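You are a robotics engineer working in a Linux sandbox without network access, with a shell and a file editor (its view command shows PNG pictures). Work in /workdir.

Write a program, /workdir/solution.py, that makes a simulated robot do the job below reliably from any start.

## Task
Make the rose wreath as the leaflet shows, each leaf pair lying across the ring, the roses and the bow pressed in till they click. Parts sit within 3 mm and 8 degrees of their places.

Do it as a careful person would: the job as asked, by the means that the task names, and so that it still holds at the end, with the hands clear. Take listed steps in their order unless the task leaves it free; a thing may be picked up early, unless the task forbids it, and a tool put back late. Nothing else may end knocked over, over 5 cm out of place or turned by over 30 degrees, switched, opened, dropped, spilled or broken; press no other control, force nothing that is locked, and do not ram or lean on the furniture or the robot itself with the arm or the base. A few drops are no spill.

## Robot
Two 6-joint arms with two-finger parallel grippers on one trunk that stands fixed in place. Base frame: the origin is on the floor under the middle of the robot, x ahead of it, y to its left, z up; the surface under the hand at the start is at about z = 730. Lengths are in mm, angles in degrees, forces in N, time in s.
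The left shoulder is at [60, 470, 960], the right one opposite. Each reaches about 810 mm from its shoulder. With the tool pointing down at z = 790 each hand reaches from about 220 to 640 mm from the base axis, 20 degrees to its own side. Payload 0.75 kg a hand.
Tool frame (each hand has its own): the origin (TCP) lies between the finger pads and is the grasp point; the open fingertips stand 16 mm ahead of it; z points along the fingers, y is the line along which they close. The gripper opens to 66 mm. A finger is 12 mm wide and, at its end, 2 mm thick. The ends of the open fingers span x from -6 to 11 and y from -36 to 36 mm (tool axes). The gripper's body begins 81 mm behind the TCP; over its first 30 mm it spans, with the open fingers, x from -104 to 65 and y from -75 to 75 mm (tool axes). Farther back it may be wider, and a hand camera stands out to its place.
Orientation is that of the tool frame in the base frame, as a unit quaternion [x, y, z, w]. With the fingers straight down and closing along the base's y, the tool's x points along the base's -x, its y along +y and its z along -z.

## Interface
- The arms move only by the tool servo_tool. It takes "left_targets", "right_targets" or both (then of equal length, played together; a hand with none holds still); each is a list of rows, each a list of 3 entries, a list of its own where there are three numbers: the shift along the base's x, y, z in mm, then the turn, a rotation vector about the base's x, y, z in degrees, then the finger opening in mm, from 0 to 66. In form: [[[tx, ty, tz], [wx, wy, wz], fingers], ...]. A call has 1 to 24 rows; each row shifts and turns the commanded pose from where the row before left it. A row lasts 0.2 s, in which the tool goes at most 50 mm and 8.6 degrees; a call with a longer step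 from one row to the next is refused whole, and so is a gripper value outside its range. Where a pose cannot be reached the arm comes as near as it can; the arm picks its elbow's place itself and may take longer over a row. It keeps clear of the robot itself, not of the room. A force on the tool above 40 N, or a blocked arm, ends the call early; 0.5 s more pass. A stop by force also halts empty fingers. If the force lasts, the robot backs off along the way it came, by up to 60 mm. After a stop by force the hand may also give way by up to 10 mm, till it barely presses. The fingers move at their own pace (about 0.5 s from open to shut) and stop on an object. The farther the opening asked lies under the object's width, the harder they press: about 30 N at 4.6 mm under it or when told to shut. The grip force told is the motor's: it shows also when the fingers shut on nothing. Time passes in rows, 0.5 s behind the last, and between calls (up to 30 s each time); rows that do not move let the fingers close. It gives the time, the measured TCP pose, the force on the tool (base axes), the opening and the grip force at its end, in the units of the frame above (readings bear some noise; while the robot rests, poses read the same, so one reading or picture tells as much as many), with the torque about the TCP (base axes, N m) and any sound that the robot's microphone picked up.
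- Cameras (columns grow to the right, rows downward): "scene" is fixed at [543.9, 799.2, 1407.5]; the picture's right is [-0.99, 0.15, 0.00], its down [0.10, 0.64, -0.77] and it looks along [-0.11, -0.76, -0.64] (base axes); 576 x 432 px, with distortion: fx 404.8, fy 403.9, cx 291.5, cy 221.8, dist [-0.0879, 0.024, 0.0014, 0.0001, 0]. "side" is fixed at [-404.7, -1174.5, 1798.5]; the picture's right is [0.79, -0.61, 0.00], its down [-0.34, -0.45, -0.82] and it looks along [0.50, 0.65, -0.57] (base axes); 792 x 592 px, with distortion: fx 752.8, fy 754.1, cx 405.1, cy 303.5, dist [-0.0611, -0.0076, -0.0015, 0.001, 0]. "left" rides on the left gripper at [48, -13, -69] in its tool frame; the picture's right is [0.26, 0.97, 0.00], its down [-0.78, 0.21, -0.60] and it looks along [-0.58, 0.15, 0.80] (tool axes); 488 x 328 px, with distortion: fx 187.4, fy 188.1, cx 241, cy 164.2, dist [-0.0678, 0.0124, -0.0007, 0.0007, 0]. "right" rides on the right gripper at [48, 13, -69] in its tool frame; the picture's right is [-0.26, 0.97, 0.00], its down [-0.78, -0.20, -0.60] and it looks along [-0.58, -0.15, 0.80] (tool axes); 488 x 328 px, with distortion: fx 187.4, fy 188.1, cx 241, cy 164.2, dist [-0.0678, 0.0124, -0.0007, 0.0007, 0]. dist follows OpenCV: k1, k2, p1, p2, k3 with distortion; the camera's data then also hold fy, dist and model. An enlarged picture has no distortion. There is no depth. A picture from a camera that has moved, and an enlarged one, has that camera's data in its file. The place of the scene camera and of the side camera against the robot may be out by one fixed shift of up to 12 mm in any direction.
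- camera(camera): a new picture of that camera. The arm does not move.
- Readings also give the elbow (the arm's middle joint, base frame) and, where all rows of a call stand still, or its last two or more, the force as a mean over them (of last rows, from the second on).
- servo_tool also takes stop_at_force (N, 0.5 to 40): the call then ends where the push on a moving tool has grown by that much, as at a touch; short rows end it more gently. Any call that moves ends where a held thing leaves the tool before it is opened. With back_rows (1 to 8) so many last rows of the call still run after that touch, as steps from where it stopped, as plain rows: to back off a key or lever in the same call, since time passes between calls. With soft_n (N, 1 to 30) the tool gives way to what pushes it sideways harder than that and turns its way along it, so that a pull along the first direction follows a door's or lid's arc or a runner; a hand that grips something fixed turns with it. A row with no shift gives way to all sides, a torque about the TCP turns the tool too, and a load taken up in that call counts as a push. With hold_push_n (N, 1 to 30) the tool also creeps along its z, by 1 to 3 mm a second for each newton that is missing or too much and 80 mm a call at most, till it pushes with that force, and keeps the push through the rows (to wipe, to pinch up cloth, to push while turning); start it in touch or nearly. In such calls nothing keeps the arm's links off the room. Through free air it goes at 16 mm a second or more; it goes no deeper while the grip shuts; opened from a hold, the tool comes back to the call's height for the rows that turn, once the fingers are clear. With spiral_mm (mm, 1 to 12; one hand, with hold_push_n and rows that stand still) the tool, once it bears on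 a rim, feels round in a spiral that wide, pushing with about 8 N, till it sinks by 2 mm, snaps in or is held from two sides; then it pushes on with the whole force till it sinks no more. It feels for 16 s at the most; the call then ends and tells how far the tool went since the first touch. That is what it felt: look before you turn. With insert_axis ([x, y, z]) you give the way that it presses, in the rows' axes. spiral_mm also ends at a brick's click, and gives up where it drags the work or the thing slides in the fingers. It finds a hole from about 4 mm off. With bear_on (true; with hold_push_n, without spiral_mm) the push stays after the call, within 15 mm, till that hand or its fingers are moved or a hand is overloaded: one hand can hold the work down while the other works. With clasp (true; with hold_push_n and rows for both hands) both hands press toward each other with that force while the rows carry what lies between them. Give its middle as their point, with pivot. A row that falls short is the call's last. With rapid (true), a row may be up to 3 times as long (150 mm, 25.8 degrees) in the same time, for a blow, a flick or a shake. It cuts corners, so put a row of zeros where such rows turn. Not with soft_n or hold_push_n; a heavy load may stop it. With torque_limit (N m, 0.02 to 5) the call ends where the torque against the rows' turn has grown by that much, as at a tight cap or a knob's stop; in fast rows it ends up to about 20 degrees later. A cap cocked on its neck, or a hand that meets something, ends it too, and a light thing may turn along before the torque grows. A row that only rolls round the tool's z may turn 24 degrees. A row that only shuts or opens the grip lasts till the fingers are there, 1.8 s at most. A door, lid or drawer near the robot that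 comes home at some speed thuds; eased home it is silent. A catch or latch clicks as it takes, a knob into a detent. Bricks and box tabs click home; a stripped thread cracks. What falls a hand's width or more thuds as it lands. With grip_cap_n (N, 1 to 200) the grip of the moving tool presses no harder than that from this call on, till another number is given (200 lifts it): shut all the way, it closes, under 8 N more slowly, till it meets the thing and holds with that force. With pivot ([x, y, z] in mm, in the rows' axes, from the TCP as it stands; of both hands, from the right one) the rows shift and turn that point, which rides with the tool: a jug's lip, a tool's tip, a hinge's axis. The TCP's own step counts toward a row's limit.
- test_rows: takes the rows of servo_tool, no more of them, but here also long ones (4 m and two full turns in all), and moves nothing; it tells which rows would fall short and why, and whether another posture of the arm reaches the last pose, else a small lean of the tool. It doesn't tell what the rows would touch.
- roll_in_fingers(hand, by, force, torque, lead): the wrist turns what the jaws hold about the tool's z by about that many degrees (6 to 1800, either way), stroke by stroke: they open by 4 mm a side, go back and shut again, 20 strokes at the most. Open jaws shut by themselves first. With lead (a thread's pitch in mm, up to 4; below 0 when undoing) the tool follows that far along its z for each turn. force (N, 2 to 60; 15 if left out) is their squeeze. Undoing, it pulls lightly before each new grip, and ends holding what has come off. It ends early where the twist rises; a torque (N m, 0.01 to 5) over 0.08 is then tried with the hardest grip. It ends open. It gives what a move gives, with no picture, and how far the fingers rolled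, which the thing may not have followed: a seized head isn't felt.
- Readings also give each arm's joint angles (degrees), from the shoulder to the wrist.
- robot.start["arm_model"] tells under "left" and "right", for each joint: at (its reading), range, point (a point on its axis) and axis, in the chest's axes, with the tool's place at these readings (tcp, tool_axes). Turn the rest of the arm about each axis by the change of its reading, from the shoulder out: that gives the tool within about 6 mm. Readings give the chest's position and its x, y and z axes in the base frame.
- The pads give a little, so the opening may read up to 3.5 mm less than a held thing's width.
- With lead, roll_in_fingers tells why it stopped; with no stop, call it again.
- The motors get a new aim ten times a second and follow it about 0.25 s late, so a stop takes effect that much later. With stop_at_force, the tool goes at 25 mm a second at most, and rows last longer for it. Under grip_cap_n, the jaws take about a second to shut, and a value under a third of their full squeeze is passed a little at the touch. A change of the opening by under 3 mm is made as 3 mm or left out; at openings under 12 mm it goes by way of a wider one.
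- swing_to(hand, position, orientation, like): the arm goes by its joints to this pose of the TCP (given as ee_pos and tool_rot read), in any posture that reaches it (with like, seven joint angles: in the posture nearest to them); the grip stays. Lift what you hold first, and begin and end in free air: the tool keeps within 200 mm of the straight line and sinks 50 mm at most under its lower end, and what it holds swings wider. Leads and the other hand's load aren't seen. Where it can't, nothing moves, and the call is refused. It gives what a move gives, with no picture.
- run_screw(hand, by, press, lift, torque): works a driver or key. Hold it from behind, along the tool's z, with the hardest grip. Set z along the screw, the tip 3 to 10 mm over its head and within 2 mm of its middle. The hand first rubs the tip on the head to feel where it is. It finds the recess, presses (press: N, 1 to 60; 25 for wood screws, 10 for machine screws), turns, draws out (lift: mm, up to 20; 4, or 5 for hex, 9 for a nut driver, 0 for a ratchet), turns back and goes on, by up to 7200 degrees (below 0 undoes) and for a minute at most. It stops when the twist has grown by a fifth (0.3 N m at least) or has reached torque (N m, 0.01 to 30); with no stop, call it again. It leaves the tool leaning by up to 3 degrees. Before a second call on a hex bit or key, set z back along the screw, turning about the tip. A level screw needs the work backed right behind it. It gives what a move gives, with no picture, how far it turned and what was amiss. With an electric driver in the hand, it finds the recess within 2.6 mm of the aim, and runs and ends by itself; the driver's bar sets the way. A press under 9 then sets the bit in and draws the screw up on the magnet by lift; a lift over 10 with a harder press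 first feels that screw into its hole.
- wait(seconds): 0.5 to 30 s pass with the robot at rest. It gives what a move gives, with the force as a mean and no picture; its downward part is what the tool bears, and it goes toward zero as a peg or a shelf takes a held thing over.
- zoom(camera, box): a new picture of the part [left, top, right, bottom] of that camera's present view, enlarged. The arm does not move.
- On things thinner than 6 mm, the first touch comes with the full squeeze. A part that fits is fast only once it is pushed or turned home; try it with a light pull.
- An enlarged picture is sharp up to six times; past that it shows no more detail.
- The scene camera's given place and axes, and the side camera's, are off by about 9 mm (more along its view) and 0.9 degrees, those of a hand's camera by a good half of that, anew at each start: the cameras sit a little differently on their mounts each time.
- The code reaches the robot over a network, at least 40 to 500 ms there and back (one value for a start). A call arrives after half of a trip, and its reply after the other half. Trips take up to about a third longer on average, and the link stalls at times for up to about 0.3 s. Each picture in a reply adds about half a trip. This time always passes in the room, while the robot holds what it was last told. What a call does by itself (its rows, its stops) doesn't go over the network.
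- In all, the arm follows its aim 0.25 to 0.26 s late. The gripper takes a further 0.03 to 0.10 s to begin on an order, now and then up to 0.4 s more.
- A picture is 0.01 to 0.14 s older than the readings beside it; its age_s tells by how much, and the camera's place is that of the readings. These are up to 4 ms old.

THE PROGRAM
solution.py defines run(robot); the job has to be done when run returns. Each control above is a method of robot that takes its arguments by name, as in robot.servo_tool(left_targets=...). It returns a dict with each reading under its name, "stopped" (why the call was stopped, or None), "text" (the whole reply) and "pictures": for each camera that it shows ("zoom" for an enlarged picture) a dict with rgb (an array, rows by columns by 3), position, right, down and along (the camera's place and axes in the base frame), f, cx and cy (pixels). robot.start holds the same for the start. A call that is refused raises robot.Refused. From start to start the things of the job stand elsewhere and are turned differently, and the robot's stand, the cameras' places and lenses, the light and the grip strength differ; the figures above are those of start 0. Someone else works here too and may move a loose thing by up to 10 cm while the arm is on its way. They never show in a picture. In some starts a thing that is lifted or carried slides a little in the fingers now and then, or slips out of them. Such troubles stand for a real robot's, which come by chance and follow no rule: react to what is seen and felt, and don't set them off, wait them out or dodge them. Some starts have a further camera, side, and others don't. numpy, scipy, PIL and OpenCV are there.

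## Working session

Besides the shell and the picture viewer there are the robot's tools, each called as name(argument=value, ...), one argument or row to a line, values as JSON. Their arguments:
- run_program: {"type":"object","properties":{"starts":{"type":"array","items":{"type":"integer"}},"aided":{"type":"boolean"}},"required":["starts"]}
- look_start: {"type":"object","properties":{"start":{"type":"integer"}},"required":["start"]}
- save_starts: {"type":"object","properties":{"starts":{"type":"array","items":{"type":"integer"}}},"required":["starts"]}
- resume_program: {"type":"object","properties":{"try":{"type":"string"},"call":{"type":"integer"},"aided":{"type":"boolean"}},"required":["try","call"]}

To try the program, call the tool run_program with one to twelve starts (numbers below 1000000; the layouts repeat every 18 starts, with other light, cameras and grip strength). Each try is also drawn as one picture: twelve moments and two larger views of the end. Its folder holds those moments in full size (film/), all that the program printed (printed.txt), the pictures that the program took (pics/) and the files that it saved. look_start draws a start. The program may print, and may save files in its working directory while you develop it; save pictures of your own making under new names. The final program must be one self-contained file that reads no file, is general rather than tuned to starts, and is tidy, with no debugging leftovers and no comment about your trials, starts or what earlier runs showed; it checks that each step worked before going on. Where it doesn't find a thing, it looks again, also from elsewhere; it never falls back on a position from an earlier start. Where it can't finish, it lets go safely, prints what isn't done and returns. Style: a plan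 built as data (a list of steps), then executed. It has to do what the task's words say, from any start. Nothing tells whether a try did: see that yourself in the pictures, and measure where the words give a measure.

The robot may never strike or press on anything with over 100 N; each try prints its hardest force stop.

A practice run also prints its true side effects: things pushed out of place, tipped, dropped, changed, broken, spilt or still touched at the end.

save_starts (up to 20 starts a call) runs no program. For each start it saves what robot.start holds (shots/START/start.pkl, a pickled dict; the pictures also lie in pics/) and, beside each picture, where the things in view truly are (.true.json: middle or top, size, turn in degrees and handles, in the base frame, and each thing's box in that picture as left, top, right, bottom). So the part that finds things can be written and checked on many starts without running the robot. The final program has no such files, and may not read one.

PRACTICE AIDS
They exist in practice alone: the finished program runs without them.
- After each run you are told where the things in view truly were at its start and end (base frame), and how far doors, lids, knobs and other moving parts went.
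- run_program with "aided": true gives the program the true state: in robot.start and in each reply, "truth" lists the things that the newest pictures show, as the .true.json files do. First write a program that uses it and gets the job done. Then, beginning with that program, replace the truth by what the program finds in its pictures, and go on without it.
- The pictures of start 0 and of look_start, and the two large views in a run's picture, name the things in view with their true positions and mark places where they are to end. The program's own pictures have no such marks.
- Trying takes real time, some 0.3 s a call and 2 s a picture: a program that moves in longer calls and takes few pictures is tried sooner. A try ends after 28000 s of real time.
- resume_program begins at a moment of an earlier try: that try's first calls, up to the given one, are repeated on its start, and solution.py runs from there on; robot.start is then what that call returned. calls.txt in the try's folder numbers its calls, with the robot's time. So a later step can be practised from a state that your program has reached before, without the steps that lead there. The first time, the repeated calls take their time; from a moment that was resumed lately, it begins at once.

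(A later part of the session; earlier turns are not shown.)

```bash
cd /workdir && cat src/60_finding.py src/70_planning.py
```

```text
# ---------------------------------------------------------------- finding the loose parts

SIGHT_LEVEL, MOSAIC_STEP = 757.0, 2.0
VIEW_PAIRS = (((30, 25), (-30, 5)), ((-55, 20), (45, 0)), ((75, 15), (0, -12)), ((-80, 10), (10, 35)))
USUAL_AREA = {LEAF: 1200, PINK_ROSE: 1600, RED_ROSE: 1600, BOW: 2400}


@dataclass(eq=False)
class Sighting:
    """A patch of a part's colour on the table: its points, at the height of the part's top."""

    kind: Kind
    footprint: np.ndarray

    @property
    def point(self):
        return np.r_[self.footprint.mean(0)[:2], SIGHT_LEVEL]

    def aim(self, number):
        """Where to look for the part: at the middle first, then toward one edge or another."""
        edge = self.footprint[np.argmax(self.footprint @ circle(1, 137 * number)[0])]
        return self.point + 0.5 * (number > 0) * (edge - self.point) * [1, 1, 0]

    @property
    def share(self):
        return len(self.footprint) * MOSAIC_STEP ** 2 / USUAL_AREA[self.kind]


def colour_mosaics(views, world, off_ring):
    """For each kind, how much these points look like it, each in the view that sees it most steeply."""
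    mosaics, steepest = np.zeros((len(KINDS),) + off_ring.shape, np.float32), np.full(off_ring.shape, 0.45)
    for view in views:
        values = np.array([view.sample(view.score(kind.colours[0]), world)[0] for kind in KINDS])
        buds, seen = view.sample(view.score(BUD), world)
        values[KINDS.index(LEAF)] = np.maximum(values[KINDS.index(LEAF)], off_ring * buds)
        steepness = seen * (view.camera.p[2] - SIGHT_LEVEL) / np.linalg.norm(world - view.camera.p, axis=-1)
        mosaics, steepest = np.where(steepness > steepest, values, mosaics), np.maximum(steepest, steepness)
    return mosaics


def spot_parts(views, ring, seated):
    """The patches that may be loose parts."""
    x, y = np.meshgrid(np.arange(-240, 260, MOSAIC_STEP), np.arange(-570, 570, MOSAIC_STEP), indexing="ij")
    world = ring.place(np.stack([x, y, 0 * x + SIGHT_LEVEL - ring.p[2]], -1))
    onto_leaflet = (x - LEAFLET_FOOT) * (np.abs(y) <= LEAFLET_HALF_WIDTH + 15)
    mosaics = colour_mosaics(views, world, np.abs(np.hypot(x, y) - HOLE_CIRCLE) > 34)
    prevailing = np.argmax([cv2.GaussianBlur(mosaic, (0, 0), 4) * (0.7 if kind is PINK_ROSE else 1)
                            for kind, mosaic in zip(KINDS, mosaics)], axis=0)
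    loop = ring.place(grid(np.arange(122, 146, 3), np.arange(-12, 13, 3), [0]))
    sightings = []
    for index, kind in enumerate(KINDS):
        alike, leaning_on = (ROSES, 22) if kind in ROSES else ((kind,), 1)
        searched = (onto_leaflet < leaning_on) & (world[..., 0] > PLATFORM_FRONT + 20)
        free = np.ones(x.shape, np.uint8)
        known = [pose.place(kind.mesh.vertices) for other, pose in seated if other in alike] + [loop] * (kind in ROSES)
        for points in known:
            free[tuple(np.round((ring.local(points)[:, :2] - [x[0, 0], y[0, 0]]) / MOSAIC_STEP).astype(int).T)] = 0
        mask = cv2.erode(free, np.ones((13, 13))) * ((mosaics[index] > 0.5) & (prevailing == index) & searched)
        mask = cv2.morphologyEx(mask, cv2.MORPH_OPEN, np.ones((2, 2)))
        joined = cv2.dilate(mask, cv2.getStructuringElement(cv2.MORPH_ELLIPSE, (11, 11)))
        count, numbers = cv2.connectedComponents(joined)
        rise = PARTS_TOP - 6 * (kind is LEAF) - SIGHT_LEVEL
        sightings += [Sighting(kind, world[(numbers == number) & (mask > 0)] + rise * UP) for number in range(1, count)]
    return [sighting for sighting in sightings if 0.12 < sighting.share < 5]


def odd_rests(kind):
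    """Tilts and bearings spread over all the ways in which a part can lie on or between other things."""
    return [(tilt, bearing) for tilt in range(15, 180, 25)
            for bearing in np.arange(0, kind.symmetry, 28 / np.sin(np.radians(tilt)))]


def postures(kind, rests):
    """Each of the rests with its rotations."""
    for tilt, bearing in rests:
        for yaw in range(0, kind.symmetry if tilt % 180 == 0 else 360, 20):
            yield (tilt, bearing), about_z(yaw) @ leaning(tilt, bearing)


def silhouettes(view, kind, pose):
    """For each of the part's colours, the pixels that it covers."""
    numbers, _ = draw(view, view.camera.local(pose.place(kind.mesh.vertices)), kind.mesh.faces)
    return np.array([np.r_[False, kind.mesh.labels == label][numbers] for label in kind.colours], np.float32)


def covered(view, mesh, pose):
    numbers, _ = draw(view, view.camera.local(pose.place(mesh.vertices)), mesh.faces)
    return cv2.dilate((numbers > 0).astype(np.uint8), np.ones((9, 9))) > 0


def evidence(view, kind, ring, seated):
    """For each of the kind's colours and each pixel: from 1 (that colour) to -1 (another one).

    It is 0 behind the fingers, and where the ring or a seated part accounts for the colour.
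    """
    known = np.any([view.hidden] + [covered(view, other.mesh, pose) for other, pose in seated], axis=0)
    signs = [np.minimum(2 * view.score(label) - 1, ~(known | (label == BUD) & covered(view, RING_MESH, ring)))
             for label in kind.colours]
    return np.array(signs, np.float32) * ~view.hidden


def has_own_colour(kind, pose, views):
    """Whether the part's colour prevails over those of the other kinds inside its outline."""
    amounts = np.zeros(len(KINDS))
    for view in views:
        inside = silhouettes(view, kind, pose).any(0) & ~view.hidden
        amounts += [np.max([view.score(label) for label in other.colours], axis=0)[inside].sum() for other in KINDS]
    return KINDS[np.argmax(amounts)] is kind


def rough_poses(kind, rests, point, views, signs):
    """The poses near the point in which the part best covers its colours: the few best, then one for each rest."""
    def coarse(image, border):
        return np.pad(cv2.resize(image, None, fx=0.25, fy=0.25, interpolation=cv2.INTER_AREA), border)

    search, rim = 34, 3
    middles = point * [1, 1, 0] + grid(np.arange(-42, 43, 2), np.arange(-42, 43, 2), np.arange(738, 790, 3))
    shifts = [np.round((view.project(middles) - view.project(point)) / 4).astype(int).clip(-search, search)
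              for view in views]
    images = [[coarse(image, search + rim) for image in sign] for sign in signs]
    guesses = []
    for rest, R in postures(kind, rests):
        total = 0
        for view, layers, (across, down) in zip(views, images, (shift.T + search for shift in shifts)):
            for image, shape in zip(layers, silhouettes(view, kind, Pose(point - R @ kind.middle, R))):
                shape = coarse(shape, rim)
                template = 1.5 * shape - 0.5 * cv2.dilate(shape, np.ones((5, 5)))
                total = total + cv2.matchTemplate(image, template, cv2.TM_CCORR)[down, across]
        guesses.append((total.max(), rest, Pose(middles[np.argmax(total)] - R @ kind.middle, R)))
    guesses.sort(key=lambda guess: -guess[0])
    return [pose for rank, (_, rest, pose) in enumerate(guesses)
            if rank < 6 or all(rest != other for _, other, _ in guesses[:rank])]


def recognise(kind, point, views, ring, seated):
    """The pose of the loose part that the views show near the point, and the share of its outline found."""
    signs = [evidence(view, kind, ring, seated) for view in views]
    fits = []
    for rests in (kind.rests, odd_rests(kind)):
        for guess in rough_poses(kind, rests, point, views, signs)[:20]:
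            pose, found = refine_pose(kind, guess, views, 5, 6, 12, (14, 10, 6, 4, 3))
            if all(np.linalg.norm(pose.place(kind.middle) - at.place(other.middle)) > 10 for other, at in seated):
                cover = sum((silhouettes(view, kind, pose) * sign).sum() for view, sign in zip(views, signs))
                fits.append((pose, found, cover))
        if any(found > 0.7 for _, found, _ in fits):
            break
    fullest = max([1] + [cover for _, _, cover in fits])
    return max(fits, key=lambda fit: fit[1] + 0.5 * ramp(fit[2], 0, fullest), default=(None, 0.0))[:2]


def survey_views(arm, ring, aside):
    """Pictures of the arm's side of the table; aside moves the viewpoints for a second look."""
    views, relief = [], bench_relief(ring)
    for ahead in (110, -20, -150):
        point = ring.place([ahead, (320 + aside) * arm.sign, 0])
        point[0] = max(point[0] + aside / 4, PLATFORM_FRONT + 65)
        try:
            arm.travel(vantage(arm, relief, point, 320, -arm.azimuth(point), 0))
            views.append(arm.look())
        except Setback as trouble:
            print(f"  a view is left out: {trouble}")
    return views


def two_views(arm, relief, point, number):
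    """Pictures of the point from two sides; each number gives other ones."""
    views = []
    arm.grip = WIDE_OPEN
    for swing, tilt in VIEW_PAIRS[number % len(VIEW_PAIRS)]:
        arm.travel(vantage(arm, relief, point, 165, swing, tilt))
        views.append(arm.look_at(point, 130))
    return views


# ---------------------------------------------------------------- choosing grasps, places and lookouts

PINCH_POINT, FINGERTIP = np.array([2.0, 0.0, 11.0]), np.array([2.5, 0.0, 16.0])
STEM_LENGTH, RELEASE_PLAY = 13.0, 9.0


@dataclass(eq=False)
class Grasp:
    """The tool's pose in a part's frame: as it comes in, and once the fingers have closed."""

    cost: float
    pinch: Pinch
    open: Pose
    closed: Pose


@dataclass(eq=False)
class Place:
    """Where a part is to go: its pose there, and the hole's number if it is one."""

    pose: Pose
    hole: int = None
    cost: float = 0.0
    topples: bool = False


@dataclass(eq=False)
class Route:
    """Which arm takes a part how, and where to."""

    cost: float
    arm: Arm
    grasp: Grasp
    place: Place = None


def cheapest_first(options):
    return sorted((option for option in options if option.cost < np.inf), key=lambda option: option.cost)


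def fingers_meet(points, narrowest, widest, margin):
    """Whether the fingers, between two openings, come within the margin of any of these points of the tool's frame."""
    x, y, z = points.T
    x0, x1, inner, outer = finger_section(z)
    return np.any((z < 16 + margin) & (x0 - margin < x) & (x < x1 + margin)
                  & (narrowest / 2 + inner - margin < np.abs(y)) & (np.abs(y) < widest / 2 + outer + margin))


def pinch_grasps(kind, pinch):
    """The ways to pinch a part so without the fingers meeting the rest of it."""
    frail = kind.mesh.surface[np.linalg.norm(kind.mesh.surface[:, :2], axis=1) > pinch.width / 2 + 1]
    fits = sorted((abs(height - pinch.heights[0]) / 4 + (1.5 - margin) / 2, height, margin)
                  for height in pinch.heights for margin in (1.5, 1.0, 0.4))
    for spin, pitch in grid(pinch.spins, pinch.pitches):
        R = tool_axes(spin, pitch)
        for cost, height, margin in fits:
            closed = Pose(height * UP - R @ PINCH_POINT, R)
            if not fingers_meet(closed.local(frail), pinch.narrowest, pinch.opening, margin):
                cost += pinch.cost + 0.5 * (kind is LEAF) * np.sin(np.radians(spin)) ** 2
                for roll in pinch.rolls:
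                    rolled = closed.nudged(np.r_[0, 0, 0, roll * circle(1, spin)[0]], PINCH_POINT)
                    yield Grasp(cost + (roll / 12) ** 2, pinch, rolled, closed if pinch is BY_THE_STEM else rolled)
                break


@lru_cache(maxsize=None)
def grasps(kind):
    return [grasp for pinch in kind.pinches for grasp in pinch_grasps(kind, pinch)]


def between_fingers(kind, tool, margin=0):
    """The points of a part that the closing fingers would meet, in the tool's frame; tool is in the part's frame."""
    points = tool.local(kind.mesh.surface)
    x, _, z = points.T
    x0, x1, _, _ = finger_section(z)
    return points[(z < 16 + margin) & (x0 - margin < x) & (x < x1 + margin)]


def centred(tool, points):
    """The tool's pose shifted so that these points of its frame lie midway between the fingers."""
    return tool.shifted(tool.R[:, 1] * (points[:, 1].min() + points[:, 1].max()) / 2)


def straddles(kind, degrees):
    """Grasps astride a blade or loop in which the closing fingers turn the part by degrees."""
    options = []
    for wing in kind.wings:
        for half, spin, pitch in grid((0, 180), range(-45, 46, 15), SETTING_PITCHES):
            R = tool_axes(half + spin, pitch)
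            tool = Pose(wing - R @ PINCH_POINT, R)
            met = between_fingers(kind, tool)
            lever, width = np.linalg.norm(tool.place(met)[:, :2], axis=1).min(), round(np.ptp(met[:, 1]))
            before = Pose(R=about_z(degrees)) @ centred(tool, met)
            opening = round(2 * np.abs(between_fingers(kind, before)[:, 1]).max() + 9)
            if lever > 11 and opening < WIDE_OPEN:
                cost = (spin / 30) ** 2 + max(18 - lever, 0) / 4
                options.append(Grasp(cost, Pinch(width, opening, width, 0), before, centred(tool, met)))
    return options


def strain(arm, relief, tool, pinch, opening):
    """How hard it is for the arm to work at this pose: 0 is easy, infinity impossible."""
    lean = np.degrees(np.arccos(np.clip(-tool.axis[2], -1, 1)))
    margin = arm.margin(tool) if lean < 65 else 0
    if margin > 0:
        margin = min(margin, arm.margin(tool.backed(45)) + 2, arm.margin(tool.shifted(60 * UP)) + 2)
    if margin <= 0:
        return np.inf
    gap = relief.gap(tool.place(hand_points(opening, max(pinch.least, 0))))
    if gap < (-2 if tool.p[2] > RING_TOP + 15 else 1):
        return np.inf
    return ((max(16 - margin, 0) / 10) ** 2 + max(3 - margin, 0) + (max(8 - gap, 0) / 6) ** 2 + max(2 - gap, 0) / 2
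            + (lean / 35) ** 2)


def picking_strain(arm, relief, pose, grasp):
    return strain(arm, relief, pose @ grasp.open, grasp.pinch, grasp.pinch.opening)


def best_place(arm, relief, pinch, tool, places, limit=np.inf):
    """The cost and the place to which the arm can best bring a part; tool is the hand's pose in the part's frame."""
    best = limit, None
    for place in cheapest_first(places):
        if place.cost >= best[0]:
            break
        cost = place.cost + strain(arm, relief, (place.pose @ tool).shifted(2 * UP), pinch, pinch.width + RELEASE_PLAY)
        if cost < best[0]:
            best = cost, place
    return best


def in_range(arms, point):
    return [arm for arm in arms if np.linalg.norm(point - arm.shoulder) < 820]


def ways_to_pick(arms, relief, pose, choices):
    """Routes, as yet without a place, for those of the grasps that an arm can make on the part at this pose."""
    return cheapest_first(Route(grasp.cost + picking_strain(arm, relief, pose, grasp), arm, grasp)
                          for arm in in_range(arms, pose.p) for grasp in choices)


def snatch(kind, R, handle, depth):
    """The grasp that closes on all there is of a part across this point, which lies depth mm ahead of the TCP.

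    It is the dearer the more the part bulges beside the fingers' middle; None if the part is too wide there.
    """
    tool = Pose(handle - R @ [2, 0, depth], R)
    gripped, beside = between_fingers(kind, tool, 1), between_fingers(kind, tool, 6)
    core = gripped[np.abs(gripped[:, 0] - 2) < 4]
    if len(core) == 0 or np.ptp(gripped[:, 1]) > 50:
        return None
    width, tool = round(np.ptp(gripped[:, 1])), centred(tool, gripped)
    bulge = np.ptp(beside[:, 1]) - np.ptp(core[:, 1])
    cost = min(bulge, 24) / 3 + ((depth - 11) / 4) ** 2 + np.linalg.norm(handle - kind.middle) / 10
    return Grasp(cost, Pinch(width, width + 12, 0.5 * width - 7, 10), tool, tool)


def ways_to_snatch(arms, relief, kind, pose):
    """Routes, as yet without a place, that take hold of the part anyhow, only to get it out of where it lies."""
    routes = []
    for arm in in_range(arms, pose.p):
        for lean, roll, depth in grid((0, 15, 28, 34, 38, 42, 46, 51), range(0, 360, 15), (11, 14, 17, 20)):
            R = pose.R.T @ tool_axes(arm.azimuth(pose.p), lean) @ about_z(roll)
            routes += [Route(grasp.cost + picking_strain(arm, relief, pose, grasp), arm, grasp)
                       for grasp in (snatch(kind, R, np.array(handle), depth) for handle in kind.handles) if grasp]
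    return cheapest_first(routes)


def best_route(picks, relief, places, limit):
    """The easiest way to take a part to one of the places, if there is one under the cost limit."""
    best, least = None, min((place.cost for place in places), default=np.inf)
    for pick in picks:
        if pick.cost + least >= limit:
            break
        more, place = best_place(pick.arm, relief, pick.grasp.pinch, pick.grasp.closed, places, limit - pick.cost)
        if place is not None:
            best, limit = Route(pick.cost + more, pick.arm, pick.grasp, place), pick.cost + more
    return best


def hole_mouth(ring, hole):
    return ring.place(HOLES[hole])


def seats(ring, kind, hole):
    foot = hole_mouth(ring, hole) - STEM_LENGTH * UP
    return [Place(Pose(foot, ring.R @ about_z(hole * 360 / HOLE_COUNT + spin)), hole) for spin in kind.turns]


def free_spot(arms, relief, ring, room):
    """Among the spots of the board with about so much room round them, the one that both arms reach best."""
    spots = ring.place(grid(np.arange(-150, 136, 15), np.arange(-200, 201, 10), [BOARD_TOP - RING_TOP]))
    free = cv2.distanceTransform((relief.heights <= BOARD_TOP).astype(np.uint8), cv2.DIST_L2, 3) * relief.step
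    far = np.max([np.linalg.norm((spots - arm.shoulder)[:, :2], axis=1) for arm in arms], axis=0)
    cramped = np.maximum(room - free[relief.cells(spots)], 0)
    near_base, near_edge = np.maximum(PLATFORM_FRONT + 130 - spots[:, 0], 0), ring.local(spots)[:, 0] < -140
    return spots[np.argmin(far + 3 * cramped + cramped ** 2 + 1.5 * near_base + 25 * near_edge)]


def resting(kind, spot, R):
    """The pose of a part that is turned so and touches the board with its middle over the spot."""
    return Pose(spot - (R @ kind.middle) * [1, 1, 0] - (kind.mesh.vertices @ R[2]).min() * UP, R)


def stopovers(arms, relief, kind, spot, goals, toll):
    """Ways to rest a part on the spot; each costs the toll and what it then takes to bring the part to a goal."""
    endings = cheapest_first(
        Route(grasp.cost + best_place(arm, relief, grasp.pinch, grasp.closed, goals)[0], arm, grasp)
        for arm in arms for grasp in grasps(kind))

    def onward(pose):
        best = 14.0
        for ending in endings:
            if ending.cost >= best:
                break
            best = min(best, ending.cost + picking_strain(ending.arm, relief, pose, ending.grasp))
        return best

    places = []
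    for tilt, bearing, risk in kind.stops:
        poses = [resting(kind, spot, about_z(yaw) @ leaning(tilt, bearing)) for yaw in range(0, 360, 20)]
        costs = np.array([onward(pose) for pose in poses])
        costs = toll + risk + 0.6 * costs + 0.2 * (np.roll(costs, 1) + np.roll(costs, -1))
        places += [Place(pose @ Pose(R=about_z(spin)), cost=cost) for pose, cost in zip(poses, costs)
                   for spin in range(0, 360 if tilt else 1, kind.symmetry)]
    return places


def toppling_places(kind, spot, tool, limit=np.inf):
    """Ways under the cost limit to let a part topple onto the spot, best from little height and right way up.

    tool is the hand's pose in the part's frame.
    """
    places = []
    for lean, roll in grid((0, 15, -15, 30, -30, 40, -40, 48, -48, 55, -55), (0, 18, -18)):
        R = tool_axes(0, lean) @ turn([roll, 0, 0]) @ tool.R.T
        cost = kind.toppling_cost(R[2]) + abs(roll) / 30
        if cost < limit:
            lying = resting(kind, spot, R).shifted(-spot)
            places += [Place(Pose(spot + drop * UP, about_z(yaw)) @ lying, cost=cost + drop / 8, topples=True)
                       for yaw, drop in grid(range(0, 360, 30), (2, 10, 25))]
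    return places


def toppling_route(picks, relief, kind, spot, limit):
    """The easiest way to take a part and let it topple onto the spot, if there is one under the cost limit."""
    best = None
    for pick in picks:
        if pick.cost >= limit:
            break
        route = best_route([pick], relief, toppling_places(kind, spot, pick.grasp.closed, limit - pick.cost), limit)
        if route:
            best, limit = route, route.cost
    return best


def way_out(ring, relief, overhangs, part, hand):
    """The level shift that takes a held part out from under those that are seated, lest it lift the ring.

    overhangs, part and hand are their points.
    """
    roof = Relief(ring, (200, 200), 2.0, 0)
    for points in overhangs:
        roof.add(points)
    roof.widen(2)

    def cost(shift):
        caught, rubbing = roof.gaps(part + shift) < -2, relief.gaps(np.vstack([part, hand]) + shift) < -3
        return 400 * caught.mean() + 10 * caught.any() + 200 * rubbing.mean() + np.linalg.norm(shift) / 4

    if roof.gap(part) >= -2:
        return np.zeros(3)
    return min((distance * way for distance in range(0, 33, 4) for way in circle(16)), key=cost)


def pressing_pose(arm, relief, point):
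    """An upright and easy pose in which the fingertips bear on the point, and the point of the tool that does."""
    options = []
    for lean in range(0, 55, 3):
        R = tool_axes(arm.azimuth(point), lean)
        edge = FINGERTIP + [min(lean / 2.3, 4.8), 0, 0]
        tool = Pose(point - R @ edge, R)
        margin = min(arm.margin(tool), arm.margin(tool.backed(30)) + 2)
        if margin > 1 and relief.gap(tool.place(hand_points(8.0))) > -3:
            options.append((lean / 30 + (max(13 - margin, 0) / 8) ** 2, lean, tool, edge))
    if not options:
        raise Setback(f"the {arm.side} hand cannot press at {np.round(point)}")
    return min(options)[2:]


def lookout(observer, relief, tool, part, point, things):
    """A pose from which the observer sees the point under a part that the other hand, at this tool pose, holds.

    part and things are points that may be in the way.
    """
    hand = tool.place(hand_points())
    others, blockers = cKDTree(hand), np.vstack([hand, part, *things]) - point
    best = (np.inf, None)
    for swing, elevation, distance in grid(np.arange(-75, 76, 15), (30, 24, 36, 42), (330, 380, 440, 520)):
        azimuth = observer.azimuth(point) + swing
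        pose = observer.viewpoint(point, distance, azimuth, 60 - elevation, gaze=30)
        sight = (pose @ observer.mount).p - point
        sight /= np.linalg.norm(sight)
        cost = distance / 200 + abs(elevation - 30) / 20 + (swing / 80) ** 2 + 0.6 * abs(sight @ tool.R[:, 0])
        if cost >= best[0] or observer.margin(pose) < 5:
            continue
        own = pose.place(hand_points())
        along = blockers @ sight
        clear = np.linalg.norm(blockers - along[:, None] * sight, axis=1)[along > 8].min()
        cost += max(9 - clear, 0) / 2
        if (cost < best[0] and relief.gap(own) > 22 and in_sight(relief, (pose @ observer.mount).p, point)
                and others.query(own[::3])[0].min() > 55):
            best = (cost, pose)
    if best[1] is None:
        raise Setback(f"the {observer.side} hand has no place from which to watch")
    return best[1]
```

```bash
cd /workdir && cat src/80_handling.py
```

```text
# ---------------------------------------------------------------- taking, setting and pressing a part

PECK_LEADS = (0, 0, 0, 1.2, -1.2, 0, 0, 2, -2, 0, 1, -1, 0, 2.8, -2.8, 0, 1.5, -1.5)
PRESS_FORCES, PRESS_LEADS = (5, 10, 14, 17, 20, 23, 27), (0, 2, -1.5, 3.5, 0, 1, -3, 2.5)
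LIKELY_SLIPS = np.array([[0, 0, 6, 0, 0, 0], [6, 0, 0, 0, 0, 0], [-6, 0, 0, 0, 0, 0],
                         [0, 0, 0, 0, 22, 0], [0, 0, 0, 0, -22, 0]])


def settle(arm, tool, tolerance, pace=8.0, tries=5):
    """Moves till the fingertips are within the tolerance of where this tool pose has them."""
    for _ in range(tries):
        if arm.move(tool, pace):
            raise Setback(f"the {arm.side} hand was stopped on its way")
        miss = np.linalg.norm(arm.pose().place(FINGERTIP) - tool.place(FINGERTIP))
        if miss < tolerance:
            return
    if miss > tolerance + 2.5:
        raise Setback(f"the {arm.side} hand stays {miss:.0f} mm off its aim")


class Hold:
    """A part in the fingers: its pose in the tool's frame, and how much more the foam is squashed than they tell.

    offset leads from where the holding arm reckons the part to where the other arm's camera sees it.
    """

    def __init__(self, arm, kind, pinch, held):
        self.arm, self.kind, self.pinch, self.held = arm, kind, pinch, held
        self.squash, self.offset, self.depth_doubt = 0.0, np.zeros(3), 2.5

    @property
    def pose(self):
        return (self.arm.pose() @ self.held).shifted(self.offset)

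    @property
    def filled(self):
        return self.arm.opening > self.pinch.least

    def tool_for(self, pose):
        return pose.shifted(-self.offset) @ self.held.inverse()

    def shape(self, held, squash):
        """The part's points in the tool's frame, flattened as the fingers squeeze it."""
        points, middle = held.place(self.kind.mesh.vertices), held.place(self.kind.middle)
        thickness = min((self.arm.opening + 1.5) / self.pinch.width, 1) - squash
        points[:, 1] = middle[1] + (points[:, 1] - middle[1]) * thickness
        return points

    def fit(self, own, side, guess, slack):
        """The share of the outline found in the views, and the held pose, squash and offset that fit them."""
        tool, middle = self.arm.pose(), self.kind.middle

        def offset(x):
            return self.offset if side is None else self.offset + side.camera.R @ x[7:]

        def place(x, view):
            points = self.shape(guess.nudged(x, middle), self.squash + x[6] / 20)
            return self.arm.mount.local(points) if view is own else view.camera.local(tool.place(points) + offset(x))

        spread = np.r_[slack * np.array([2, 1, 2, 3, 6, 3]), 2, [] if side is None else [2.5, 2.5, self.depth_doubt]]
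        x, found = fit_outline([own] if side is None else [own, side], self.kind.mesh, self.kind.colours + (STEM,),
                               place, spread, (24, 16, 10, 6, 4, 3))
        return found, guess.nudged(x, middle), self.squash + x[6] / 20, offset(x)

    def shows_in(self, own):
        """Whether the fingers leave enough of the part for the hand's own camera to judge by."""
        points = self.arm.mount.local(self.shape(self.held, self.squash))
        return sum(len(at) for _, at, _, _ in outline(own, points, self.kind.mesh, self.kind.colours)) > 25

    def sight(self, side=None, guesses=()):
        """Measures the part afresh in the hand's own camera, and in a view from the side if there is one."""
        own = self.arm.look_at((self.arm.pose() @ self.held).place(self.kind.middle), 100)
        if side is not None:
            side.hide_fingers(self.arm.pose().shifted(self.offset), self.arm.opening)
        elif self.filled and not self.shows_in(own):
            return
        fits = [self.fit(own, side, guess, 1.0) for guess in (self.held, *guesses)]
        if max(fit[0] for fit in fits) < 0.6:
            fits += [self.fit(own, side, self.held.nudged(slip, self.kind.middle), 2.0) for slip in LIKELY_SLIPS]
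        found, held, squash, offset = max(fits, key=lambda fit: fit[0])
        if found < 0.35 or not self.filled:
            raise Setback(f"the {self.kind.name} is not in the fingers as it should be")
        self.held, self.squash, self.offset = held, squash, offset
        if side is not None:
            self.depth_doubt = 0.2

    def bring(self, goal, height, pace=4.0, touching=False):
        """Moves the stem's tip to this height over the goal; the hand only turns if the part is clearly askew."""
        goal, here = goal.shifted(height * UP), self.pose
        if touching or np.linalg.norm(turn_of(goal.R @ here.R.T)) < 2:
            goal = Pose(goal.p, here.R)
        stopped = self.arm.move(self.tool_for(goal), pace, touching=touching)
        if stopped:
            raise Setback(f"the {self.kind.name} could not be brought to its place: {stopped}")

    def twist(self, degrees, sink=0.0):
        """Turns the part round the upright through its stem's tip, and lowers it."""
        here = self.pose
        self.arm.move(self.tool_for(Pose(here.p - sink * UP, about_z(degrees) @ here.R)), 2.5, touching=True)

    def release(self):
        """Opens the fingers by degrees, so that the part can settle between them, and draws the hand back."""
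        openings = self.pinch.width + np.array([1.5, 1.5, 1.5, 5, 5, RELEASE_PLAY])
        self.arm.relax()
        self.arm.grip = float(openings[-1])
        self.arm.run_rows([[[0, 0, 0], [0, 0, 0], float(opening)] for opening in openings])
        self.arm.move(self.arm.pose().backed(32), pace=6)


def approach(route, kind, pose):
    """Brings the open fingers round the part at this pose, with a last look on the way. Gives its pose as seen then."""
    arm, tool = route.arm, route.grasp.open
    arm.grip = route.grasp.pinch.opening
    arm.travel((pose @ tool).backed(55))
    settle(arm, (pose @ tool).backed(24), 3.0)
    pose, found = refine_pose(kind, pose, [arm.look_at(pose.place(kind.middle), 115)], 3, 1.5, 3)
    if found < 0.3:
        raise Setback(f"the {kind.name} is no longer where it was seen")
    settle(arm, (pose @ tool).backed(7), 2.0, pace=5)
    settle(arm, pose @ tool, 1.5, pace=4)
    return pose


def grip(route, kind, pose):
    """Closes the fingers on the part at this pose."""
    arm, pinch = route.arm, route.grasp.pinch
    pose = approach(route, kind, pose)
    arm.set_grip(0, rows=8, grip_cap_n=pinch.force)
    hold = Hold(arm, kind, pinch, arm.pose().inverse() @ pose)
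    if not hold.filled:
        hold.release()
        raise Setback(f"the {kind.name} got away from the closing fingers")
    return hold


def push_round(route, kind, pose, degrees):
    """Turns a part in its hole by closing the fingers on a blade or loop, without a squeeze. Gives its likely pose."""
    arm, goal = route.arm, heading(pose.R[:, 0]) + degrees
    pose = approach(route, kind, pose)
    pose, _ = refine_pose(kind, pose, [arm.look_at(pose.place(kind.middle), 115)], (2, 2, 1), 1, 3)
    pose = Pose(pose.p, about_z(goal - heading(pose.R[:, 0])) @ pose.R)
    met = between_fingers(kind, pose.inverse() @ arm.pose())
    if len(met):
        arm.set_grip(np.clip(np.ptp(met[:, 1]) - 0.5, 13, arm.grip), rows=3)
        arm.set_grip(route.grasp.pinch.opening)
    arm.move(arm.pose().backed(32), pace=6)
    return pose


def twist_round(route, kind, pose, degrees):
    """Turns a part in its hole with the hand that grips it. Gives the pose that it should then have."""
    hold = grip(route, kind, pose)
    try:
        hold.sight()
        hold.twist(wrap(heading(pose.R[:, 0]) + degrees - heading(hold.pose.R[:, 0])))
        return Pose(pose.p, about_z(heading(hold.pose.R[:, 0])))
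    finally:
        hold.release()


def feed_stem(hold, observer, goal):
    """Feeds the stem into the hole in light pecks, each aimed by the observer's camera.

    goal is the part's pose with its tip in the hole's mouth; gives it as the observer has seen it.
    The camera tells distance least well, so a peck that lands on the ring corrects it, and later pecks vary it.
    """
    hold.bring(goal, 11, pace=8)
    trend = np.zeros(3)
    for peck, lead in enumerate(PECK_LEADS):
        side = observer.look_at(goal.p + 12 * UP, 85)
        eyelet = find_eyelet(side, goal.p, 5 if peck else 12)
        if eyelet is not None:
            goal = Pose(side.on_level(eyelet, RING_TOP), goal.R)
        elif peck == 0:
            raise Setback("the hole is not where it was")
        aim = goal.shifted(lead * circle(1, heading(goal.p - side.camera.p))[0])
        hold.sight(side)
        if np.linalg.norm((hold.pose.p - aim.p)[:2]) > 2 or np.linalg.norm(turn_of(aim.R @ hold.pose.R.T)) > 3:
            hold.bring(aim, 6)
        sunk = -np.inf
        for depth in (4.5, 7.5, 10.5, 13):
            hold.bring(aim.shifted(-trend), -depth, pace=2.5, touching=True)
            side = observer.look_at(goal.p + 12 * UP, 85)
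            hold.sight(side)
            before, sunk = sunk, RING_TOP - hold.pose.p[2]
            if sunk > 3.8:
                return goal
            aside = np.linalg.norm((hold.pose.p - aim.p)[:2])
            if sunk < before + 0.4 or sunk < 0.4 and (aside > 1.3 or hold.arm.force[2] > 3.5):
                break
        trend = np.clip(trend + 0.4 * (hold.pose.p - aim.p) * [1, 1, 0], -1.5, 1.5)
        correction = side.on_level(side.project(hold.pose.p), RING_TOP + 0.3) - hold.pose.p
        hold.offset = hold.offset + 0.6 * correction / max(np.linalg.norm(correction) / 2, 1)
        hold.bring(goal, 7)
    raise Setback(f"the stem of the {hold.kind.name} does not find the hole")


def plumb(hold, observer, pose):
    """Holds the part upright just over the pose, by the observer's camera."""
    hold.bring(pose, 10, pace=8)
    for height in (5, 4):
        hold.sight(observer.look_at(pose.p + 16 * UP, 90))
        hold.bring(pose, height)


def press(arm, relief, kind, pose, lead):
    """Presses straight down on a part's top with the fingertips, harder and harder till it clicks. Tells if it did.

    lead moves the fingertips so many mm away from the arm's base.
    """
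    tool, edge = pressing_pose(arm, relief, pose.place(kind.crown))
    arm.grip = kind.pinches[0].opening
    if angle_between(arm.pose().axis, tool.axis) > 25 or np.linalg.norm(arm.pose().p - tool.p) > 60:
        arm.travel(tool.backed(30))
    settle(arm, tool.backed(22), 3.0)
    pose, found = refine_pose(kind, pose, [arm.look_at(pose.place(kind.middle), 115)], (3, 3, 1.5), 1.5, 4)
    if found < 0.4:
        raise Setback(f"the {kind.name} is no longer where it was set")
    top, heard = pose.place(kind.crown) + lead * circle(1, arm.azimuth(pose.p))[0], arm.link.clicks
    tool, against = tool.shifted(top - tool.place(edge)), np.zeros(3)
    arm.grip = 8.0
    settle(arm, tool.shifted(7 * UP), 1.5, pace=4)
    arm.move(tool, pace=3, touching=True)
    for force in PRESS_FORCES if kind.clicks else (3,):
        drift = arm.pose().place(edge) - top
        against = np.clip(against - drift * [0.8, 0.8, 0], -8, 8)
        if drift[2] < -8 or arm.bear(tool.shifted(against + drift * UP), edge, -force * UP) or arm.link.clicks > heard:
            break
    arm.bear(tool, edge, 0 * UP)
    arm.move(tool.shifted(6 * UP), pace=4, touching=True)
    arm.grip = kind.pinches[0].opening
    arm.move(tool.shifted(12 * UP).backed(18), pace=8)
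    return arm.link.clicks > heard
```

```bash
cd /workdir && cat src/90_job.py
```

```text
# ---------------------------------------------------------------- the job

EASY_ROUTE, HARDEST_ROUTE, STOPOVER_COST, TOPPLING_COST = 4.5, 44.0, 3.0, 16.0
TURN_TOLERANCE, HEIGHT_TOLERANCE = 4.0, 2.2
ATTEMPTS = 12


class Workshop:
    """What is known of the table, and the steps of the job."""

    def __init__(self, robot):
        self.link = Link(robot)
        self.arms = [Arm(self.link, "right"), Arm(self.link, "left")]
        self.ring, self.hold = None, None
        self.sightings, self.misses, self.surveys, self.tried = [], [], 0, []
        self.seated, self.clicked, self.presses = {}, set(), Counter()

    def other(self, arm):
        return self.arms[1 - self.arms.index(arm)]

    def nearer(self, point):
        return min(self.arms, key=lambda arm: np.linalg.norm(arm.shoulder - point))

    def arm_for(self, point):
        """The arm that is nearer to the point, with the other one out of its way."""
        arm = self.nearer(point)
        park(self.other(arm))
        return arm

    def seated_parts(self, but=None):
        return [(kind, self.ring @ pose) for hole, (kind, pose) in self.seated.items() if hole != but]

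    def things(self, loose=True):
        return ([sighting.footprint for sighting in self.sightings if loose]
                + [pose.place(kind.mesh.vertices) for kind, pose in self.seated_parts()])

    def relief(self, loose=True):
        return bench_relief(self.ring, self.things(loose))

    def unclicked(self):
        return [hole for hole, (kind, _) in self.seated.items() if kind.clicks and hole not in self.clicked]

    # -------- getting ready

    def clear_hands(self):
        for arm in self.arms[::-1]:
            park(arm)

    def find_ring(self):
        self.ring = locate_ring(self.arms)

    def calibrate_arm(self, index, ring_doubt):
        self.ring = calibrate(self.arms[index], self.ring, ring_doubt)

    # -------- finding a part

    def survey(self):
        views, aside = [], (0, -120, 60, -240)[self.surveys % 4]
        self.surveys += 1
        self.clear_hands()
        for arm in self.arms:
            arm.grip = WIDE_OPEN
            views += survey_views(arm, self.ring, aside)
            park(arm)
        self.sightings = spot_parts(views, self.ring, self.seated_parts())

    def forget(self, kind, pose):
        """Takes a part that has been measured out of the sightings."""
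        shape = cKDTree(pose.place(kind.mesh.surface)[:, :2])
        for sighting in self.sightings:
            margin = 13 if sighting.kind is kind else 5
            sighting.footprint = sighting.footprint[shape.query(sighting.footprint[:, :2])[0] > margin]
        self.sightings = [sighting for sighting in self.sightings if sighting.share > 0.12]

    def missed(self, point):
        return sum(np.linalg.norm((miss - point)[:2]) < 25 for miss in self.misses)

    def measure(self, kind, point, seated, number=0):
        """The pose of a part near the point, other than these seated ones; None if none is made out."""
        views = two_views(self.arm_for(point), self.relief(), point, number)
        pose, found = recognise(kind, point, views, self.ring, seated)
        return pose if found > 0.5 and has_own_colour(kind, pose, views) else None

    def measure_loose(self, kind, point, aim):
        number = self.missed(point)
        self.misses.append(point)
        pose = self.measure(kind, aim, self.seated_parts(), number)
        if pose is None:
            raise Setback(f"there is no {kind.name} where one was expected")
        self.misses.pop()
        self.forget(kind, pose)
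        return pose

    def find_part(self, kind):
        """The pose of a loose part of this kind."""
        def doubt(sighting):
            odd = max(abs(np.log(sighting.share)) - (1.7 if kind is LEAF else 0.9), 0)
            return 2 * self.missed(sighting.point) + 2 * odd + np.linalg.norm(sighting.point - self.ring.p) / 300

        if not any(sighting.kind is kind and doubt(sighting) < 2.5 for sighting in self.sightings):
            self.survey()
        sighting = min((sighting for sighting in self.sightings if sighting.kind is kind), key=doubt, default=None)
        if sighting is None:
            raise Setback(f"no loose {kind.name} is to be seen")
        return self.measure_loose(kind, sighting.point, sighting.aim(self.missed(sighting.point)))

    # -------- moving a part

    def toppling_spot(self, kind):
        return free_spot(self.arms, self.relief(), self.ring, kind.room + 12)

    def warily(self, picks):
        """The picks, each made dearer for every one like it that has been tried in vain."""
        for pick in picks:
            pick.cost += 1.5 * sum(tried.arm is pick.arm and np.sum(tried.grasp.open.R * pick.grasp.open.R) > 2.7
                                   for tried in self.tried)
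        return cheapest_first(picks)

    def choose_route(self, kind, pose, holes, stops):
        """Straight to the farthest hole that is easy to reach; else the easiest way, with one more stop or without."""
        relief, shoulder, middle = self.relief(), self.nearer(pose.p).shoulder, pose.place(kind.middle)
        holes = sorted(holes, key=lambda hole: -np.linalg.norm(hole_mouth(self.ring, hole) - shoulder))
        goals = [seats(self.ring, kind, hole) for hole in holes]
        surroundings = self.relief(loose=self.missed(middle) < 2)
        picks = self.warily(ways_to_pick(self.arms, surroundings, pose, grasps(kind)))
        for places in goals:
            route = best_route(picks, relief, places, EASY_ROUTE)
            if route:
                return route
        spot = free_spot(self.arms, relief, self.ring, kind.room)
        places = sum(goals, []) + stopovers(self.arms, relief, kind, spot, goals[0], STOPOVER_COST + 2 * stops)
        route = best_route(picks, relief, places, HARDEST_ROUTE)
        limit = (route.cost if route else HARDEST_ROUTE) - TOPPLING_COST
        if limit > 0:
            picks = cheapest_first(picks + self.warily(ways_to_snatch(self.arms, surroundings, kind, pose)))
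            route = toppling_route(picks, relief, kind, self.toppling_spot(kind), limit) or route
        if route is None:
            self.misses.append(middle)
            raise Setback(f"neither hand can take the {kind.name} as it lies")
        return route

    def pick(self, route, kind, pose):
        arm = route.arm
        park(self.other(arm))
        self.hold = grip(route, kind, pose)
        part, hand = self.hold.pose.place(kind.mesh.vertices), arm.pose().place(hand_points(kind.pinches[0].width))
        shift = way_out(self.ring, bench_relief(self.ring), self.things(loose=False), part, hand)
        if shift.any():
            arm.move(arm.pose().shifted(shift + UP), pace=3, touching=True)
        arm.move(arm.pose().shifted(22 * UP), pace=5)
        arm.move(arm.pose().shifted(35 * UP), pace=12)
        if not route.place.topples:
            self.hold.sight(guesses=[route.grasp.closed.inverse()])

    def carry(self, pose):
        """Brings the held part over the pose, clear of all that stands there."""
        hold = self.hold
        lowest = pose.place(hold.kind.mesh.vertices)[:, 2].min()
        hold.arm.travel(hold.tool_for(pose.shifted((PARTS_TOP + 8 - lowest) * UP)), pace=25)
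        hold.sight()
        if angle_between(hold.pose.axis, pose.axis) > 18:
            raise Setback(f"the {hold.kind.name} has slid in the fingers")

    def post_observer(self, pose):
        """Puts the other hand where its camera sees the stem's tip of the held part at this pose."""
        observer, vertices = self.other(self.hold.arm), self.hold.kind.mesh.vertices
        part = pose.place(vertices[vertices[:, 2] > STEM_LENGTH])
        observer.grip = WIDE_OPEN
        tool = self.hold.tool_for(pose)
        observer.travel(lookout(observer, self.relief(), tool, part, pose.p + 2 * UP, self.things()))
        return observer

    def let_go(self):
        hold, self.hold = self.hold, None
        hold.release()

    def topple(self, tool):
        """Brings the hand to this pose and lets the held part fall over."""
        arm = self.hold.arm
        arm.travel(tool.shifted(50 * UP), pace=25)
        arm.move(tool, pace=5, touching=True)
        self.let_go()

    def put_down(self, pose):
        self.carry(pose)
        if pose.tilt < 1:
            plumb(self.hold, self.post_observer(pose), pose)
        else:
            self.hold.bring(pose, 8, pace=6)
        self.hold.bring(pose, -1.5, pace=2, touching=True)
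        self.let_go()

    def set_part(self, kind, holes, count):
        """Seats loose parts of this kind till so many of the holes are filled."""
        while sum(hole in self.seated for hole in holes) < count:
            free = [hole for hole in holes if hole not in self.seated]
            pose = self.find_part(kind)
            for stops in range(6):
                hole = next((hole for hole in free if self.stands_in(pose, hole)), None)
                if hole is not None:
                    self.take_over(kind, hole, pose)
                    break
                route = self.choose_route(kind, pose, free, stops)
                self.tried.append(route)
                self.pick(route, kind, pose)
                if route.place.hole is not None:
                    self.seat(route.place.hole)
                    break
                if route.place.topples:
                    self.topple(route.place.pose @ route.grasp.closed)
                else:
                    self.put_down(route.place.pose)
                    self.tried.pop()
                spot = np.r_[route.place.pose.place(kind.middle)[:2], SIGHT_LEVEL - 5]
                pose = self.measure_loose(kind, spot, spot)
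            else:
                raise Setback(f"the {kind.name} does not come to lie so that it can be set")
            self.tried.clear()

    def seat(self, hole):
        hold, arm, kind = self.hold, self.hold.arm, self.hold.kind
        _, place = best_place(arm, self.relief(), hold.pinch, hold.held.inverse(), seats(self.ring, kind, hole))
        if place is None:
            raise Setback(f"the {kind.name} sits too far askew in the fingers")
        heard, mouth = self.link.clicks, place.pose.shifted(STEM_LENGTH * UP)
        self.carry(mouth)
        mouth = feed_stem(hold, self.post_observer(mouth), mouth)
        askew = wrap(heading(mouth.R[:, 0]) - heading(hold.pose.R[:, 0]))
        hold.twist(askew if kind not in ROSES and abs(askew) > 1.5 else 0, max(hold.pose.p[2] - (RING_TOP - 9.5), 0))
        pose = Pose(mouth.p - hold.offset - STEM_LENGTH * UP, about_z(heading(hold.pose.R[:, 0])))
        self.let_go()
        self.presses[hole] = 0
        self.clicked = self.clicked | {hole} if self.link.clicks > heard else self.clicked - {hole}
        self.finish(arm, kind, hole, pose)

    # -------- a part that is in its hole

    def stands_in(self, pose, hole):
        off = pose.p - hole_mouth(self.ring, hole)
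        return pose.tilt < 15 and np.linalg.norm(off[:2]) < 11 and off[2] < -4

    def turn_error(self, kind, pose):
        """Degrees by which a part in its hole has to be turned."""
        errors = [wrap(heading(pose.p - self.ring.p) + spin - heading(pose.R[:, 0])) for spin in kind.turns]
        return 0.0 if kind in ROSES else min(errors, key=abs)

    def turn_true(self, kind, hole, pose):
        """Turns a part in its hole toward how it is to sit: by a blade or loop where there is room, else in a grip.

        Gives the arm and the part's new pose.
        """
        relief, degrees = self.relief(), np.clip(self.turn_error(kind, pose), -20, 20)
        pushes = ways_to_pick(self.arms, relief, pose, straddles(kind, degrees))
        if pushes:
            route, method = pushes[0], push_round
        else:
            picks, turned = ways_to_pick(self.arms, relief, pose, grasps(kind)), Pose(pose.p, about_z(degrees) @ pose.R)
            route, method = best_route(picks, relief, [Place(turned, hole)], HARDEST_ROUTE), twist_round
        if route is None:
            raise Setback(f"neither hand gets at the {kind.name} in hole {hole}")
        park(self.other(route.arm))
        return route.arm, method(route, kind, pose, degrees)

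    def take_over(self, kind, hole, pose):
        """Goes to a part that stands in its hole, and finishes it."""
        self.seated.pop(hole, None)
        arm = self.arm_for(pose.p)
        arm.grip = WIDE_OPEN
        arm.travel(pressing_pose(arm, self.relief(), pose.place(kind.crown))[0].backed(30))
        self.finish(arm, kind, hole, pose)

    def finish(self, arm, kind, hole, pose):
        """With the hand just above it: turns the part true, presses it home, and checks how it sits."""
        allowed = min(self.presses[hole] + 3, len(PRESS_LEADS))
        for _ in range(12):
            pose, found = refine_pose(kind, pose, [arm.look_at(pose.place(kind.middle), 115)], (3, 3, 2), 2, 6)
            if found < 0.4 or not self.stands_in(pose, hole):
                raise Setback(f"the {kind.name} is not in hole {hole}")
            home = hole in self.clicked if kind.clicks else pose.p[2] < RING_TOP - STEM_LENGTH + HEIGHT_TOLERANCE
            if abs(self.turn_error(kind, pose)) > TURN_TOLERANCE:
                arm, pose = self.turn_true(kind, hole, pose)
            elif not home and self.presses[hole] < allowed:
                arm = self.arm_for(pose.p)
                self.presses[hole] += 1
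                if press(arm, self.relief(), kind, pose, PRESS_LEADS[self.presses[hole] - 1]):
                    self.clicked.add(hole)
            else:
                seat = seats(self.ring, kind, hole)[0].pose
                self.seated[hole] = kind, self.ring.inverse() @ Pose(seat.p, about_z(heading(pose.R[:, 0])))
                return
        raise Setback(f"the {kind.name} in hole {hole} does not come to sit true")

    def look_over(self):
        """The pose of each seated part as it is now, None where it is not made out; the ring's pose follows them."""
        poses = {}
        for arm in self.arms:
            park(self.other(arm))
            arm.grip = WIDE_OPEN
            arm.travel(vantage(arm, self.relief(), self.ring.place([0, 45 * arm.sign, 0]), 300, 0, 0))
            for hole, (kind, pose) in zip(self.seated, self.seated_parts()):
                if self.ring.local(pose.p)[1] * arm.sign > -arm.sign:
                    view = arm.look_at(pose.place(kind.middle), 115)
                    fits = [refine_pose(kind, pose @ Pose(R=about_z(spin)), [view], (3, 3, 1), 2, 8)
                            for spin in (0, 18, -18)]
                    pose, found = max(fits, key=lambda fit: fit[1])
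                    poses[hole] = pose if found > 0.35 and self.stands_in(pose, hole) else None
        seen = {hole: pose.p for hole, pose in poses.items() if pose is not None}
        if len(seen) >= 4:
            self.ring, _ = fit_ring(self.ring, HOLES[list(seen)], list(seen.values()))
        return poses

    def check_wreath(self, groups):
        """Looks at all that is set so far, and mends what is turned, lost or not yet clicked in."""
        for _ in range(4):
            sound = True
            for hole, pose in self.look_over().items():
                kind, expected = self.seated[hole]
                if pose is None:
                    pose = self.measure(kind, (self.ring @ expected).place(kind.middle), self.seated_parts(but=hole))
                if pose is None or not self.stands_in(pose, hole):
                    del self.seated[hole]
                    sound = False
                elif (abs(self.turn_error(kind, pose)) > TURN_TOLERANCE + 1
                      or hole in self.unclicked() and self.presses[hole] < len(PRESS_LEADS)):
                    self.take_over(kind, hole, pose)
                    sound = False
            for kind, holes in groups:
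                sound &= all(hole in self.seated for hole in holes)
                self.set_part(kind, holes, len(holes))
            if sound:
                return
        raise Setback("the wreath does not stay as it is set")

    # -------- after a setback

    def free_hands(self):
        """Lays down what a hand still holds, and takes both hands clear."""
        hold = self.hold
        if hold is not None:
            park(self.other(hold.arm))
            relief, tool = self.relief(), hold.held.inverse()
            places = toppling_places(hold.kind, self.toppling_spot(hold.kind), tool)
            _, place = best_place(hold.arm, relief, hold.pinch, tool, places)
            if place is not None and hold.arm.opening > min(hold.pinch.least, 1.5):
                self.topple(place.pose @ tool)
            else:
                self.let_go()
        self.clear_hands()

    def recover(self):
        self.free_hands()
        if self.surveys:
            self.ring = track_ring(self.nearer(self.ring.p), self.ring)
            self.survey()


# The leaflet's steps after the first, with the holes counted from the ring's hanging loop.
LEAFLET = ((LEAF, (0, 2, 4, 6, 8, 10, 12)), (PINK_ROSE, (1, 5, 9, 13)), (RED_ROSE, (3, 11)), (BOW, (7,)))


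def build_plan():
    """The job as a list of steps: a name, a method of the workshop and its arguments."""
    plan = [("clear the view", Workshop.clear_hands, ()),
            ("find the ring", Workshop.find_ring, ()),
            ("calibrate the right arm", Workshop.calibrate_arm, (0, 4.0)),
            ("calibrate the left arm", Workshop.calibrate_arm, (1, 0.0))]
    for stage, (kind, holes) in enumerate(LEAFLET, 1):
        plan += [(f"set {kind.name} {count} of {len(holes)}", Workshop.set_part, (kind, holes, count))
                 for count in range(1, len(holes) + 1)]
        if kind in (LEAF, BOW):
            plan.append((f"check the wreath after the {kind.name}", Workshop.check_wreath, (LEAFLET[:stage],)))
    return plan + [("take the hands clear", Workshop.clear_hands, ())]


def attempt(robot, action, *arguments):
    """Runs the action; tells whether it went through."""
    try:
        action(*arguments)
    except (Setback, robot.Refused, ValueError, IndexError, cv2.error) as trouble:
        print(f"  setback: {trouble}")
        return False
    return True


def run(robot):
    shop, plan = Workshop(robot), build_plan()
    for number, (name, action, arguments) in enumerate(plan):
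        print(name)
        for _ in range(ATTEMPTS):
            if attempt(robot, action, shop, *arguments):
                break
            attempt(robot, shop.recover)
        else:
            attempt(robot, shop.free_hands)
            print("not done: " + "; ".join(step[0] for step in plan[number:]))
            return
    if shop.unclicked():
        print(f"not done: no click was heard from the parts in holes {shop.unclicked()}")
    else:
        print("the wreath is made")
```

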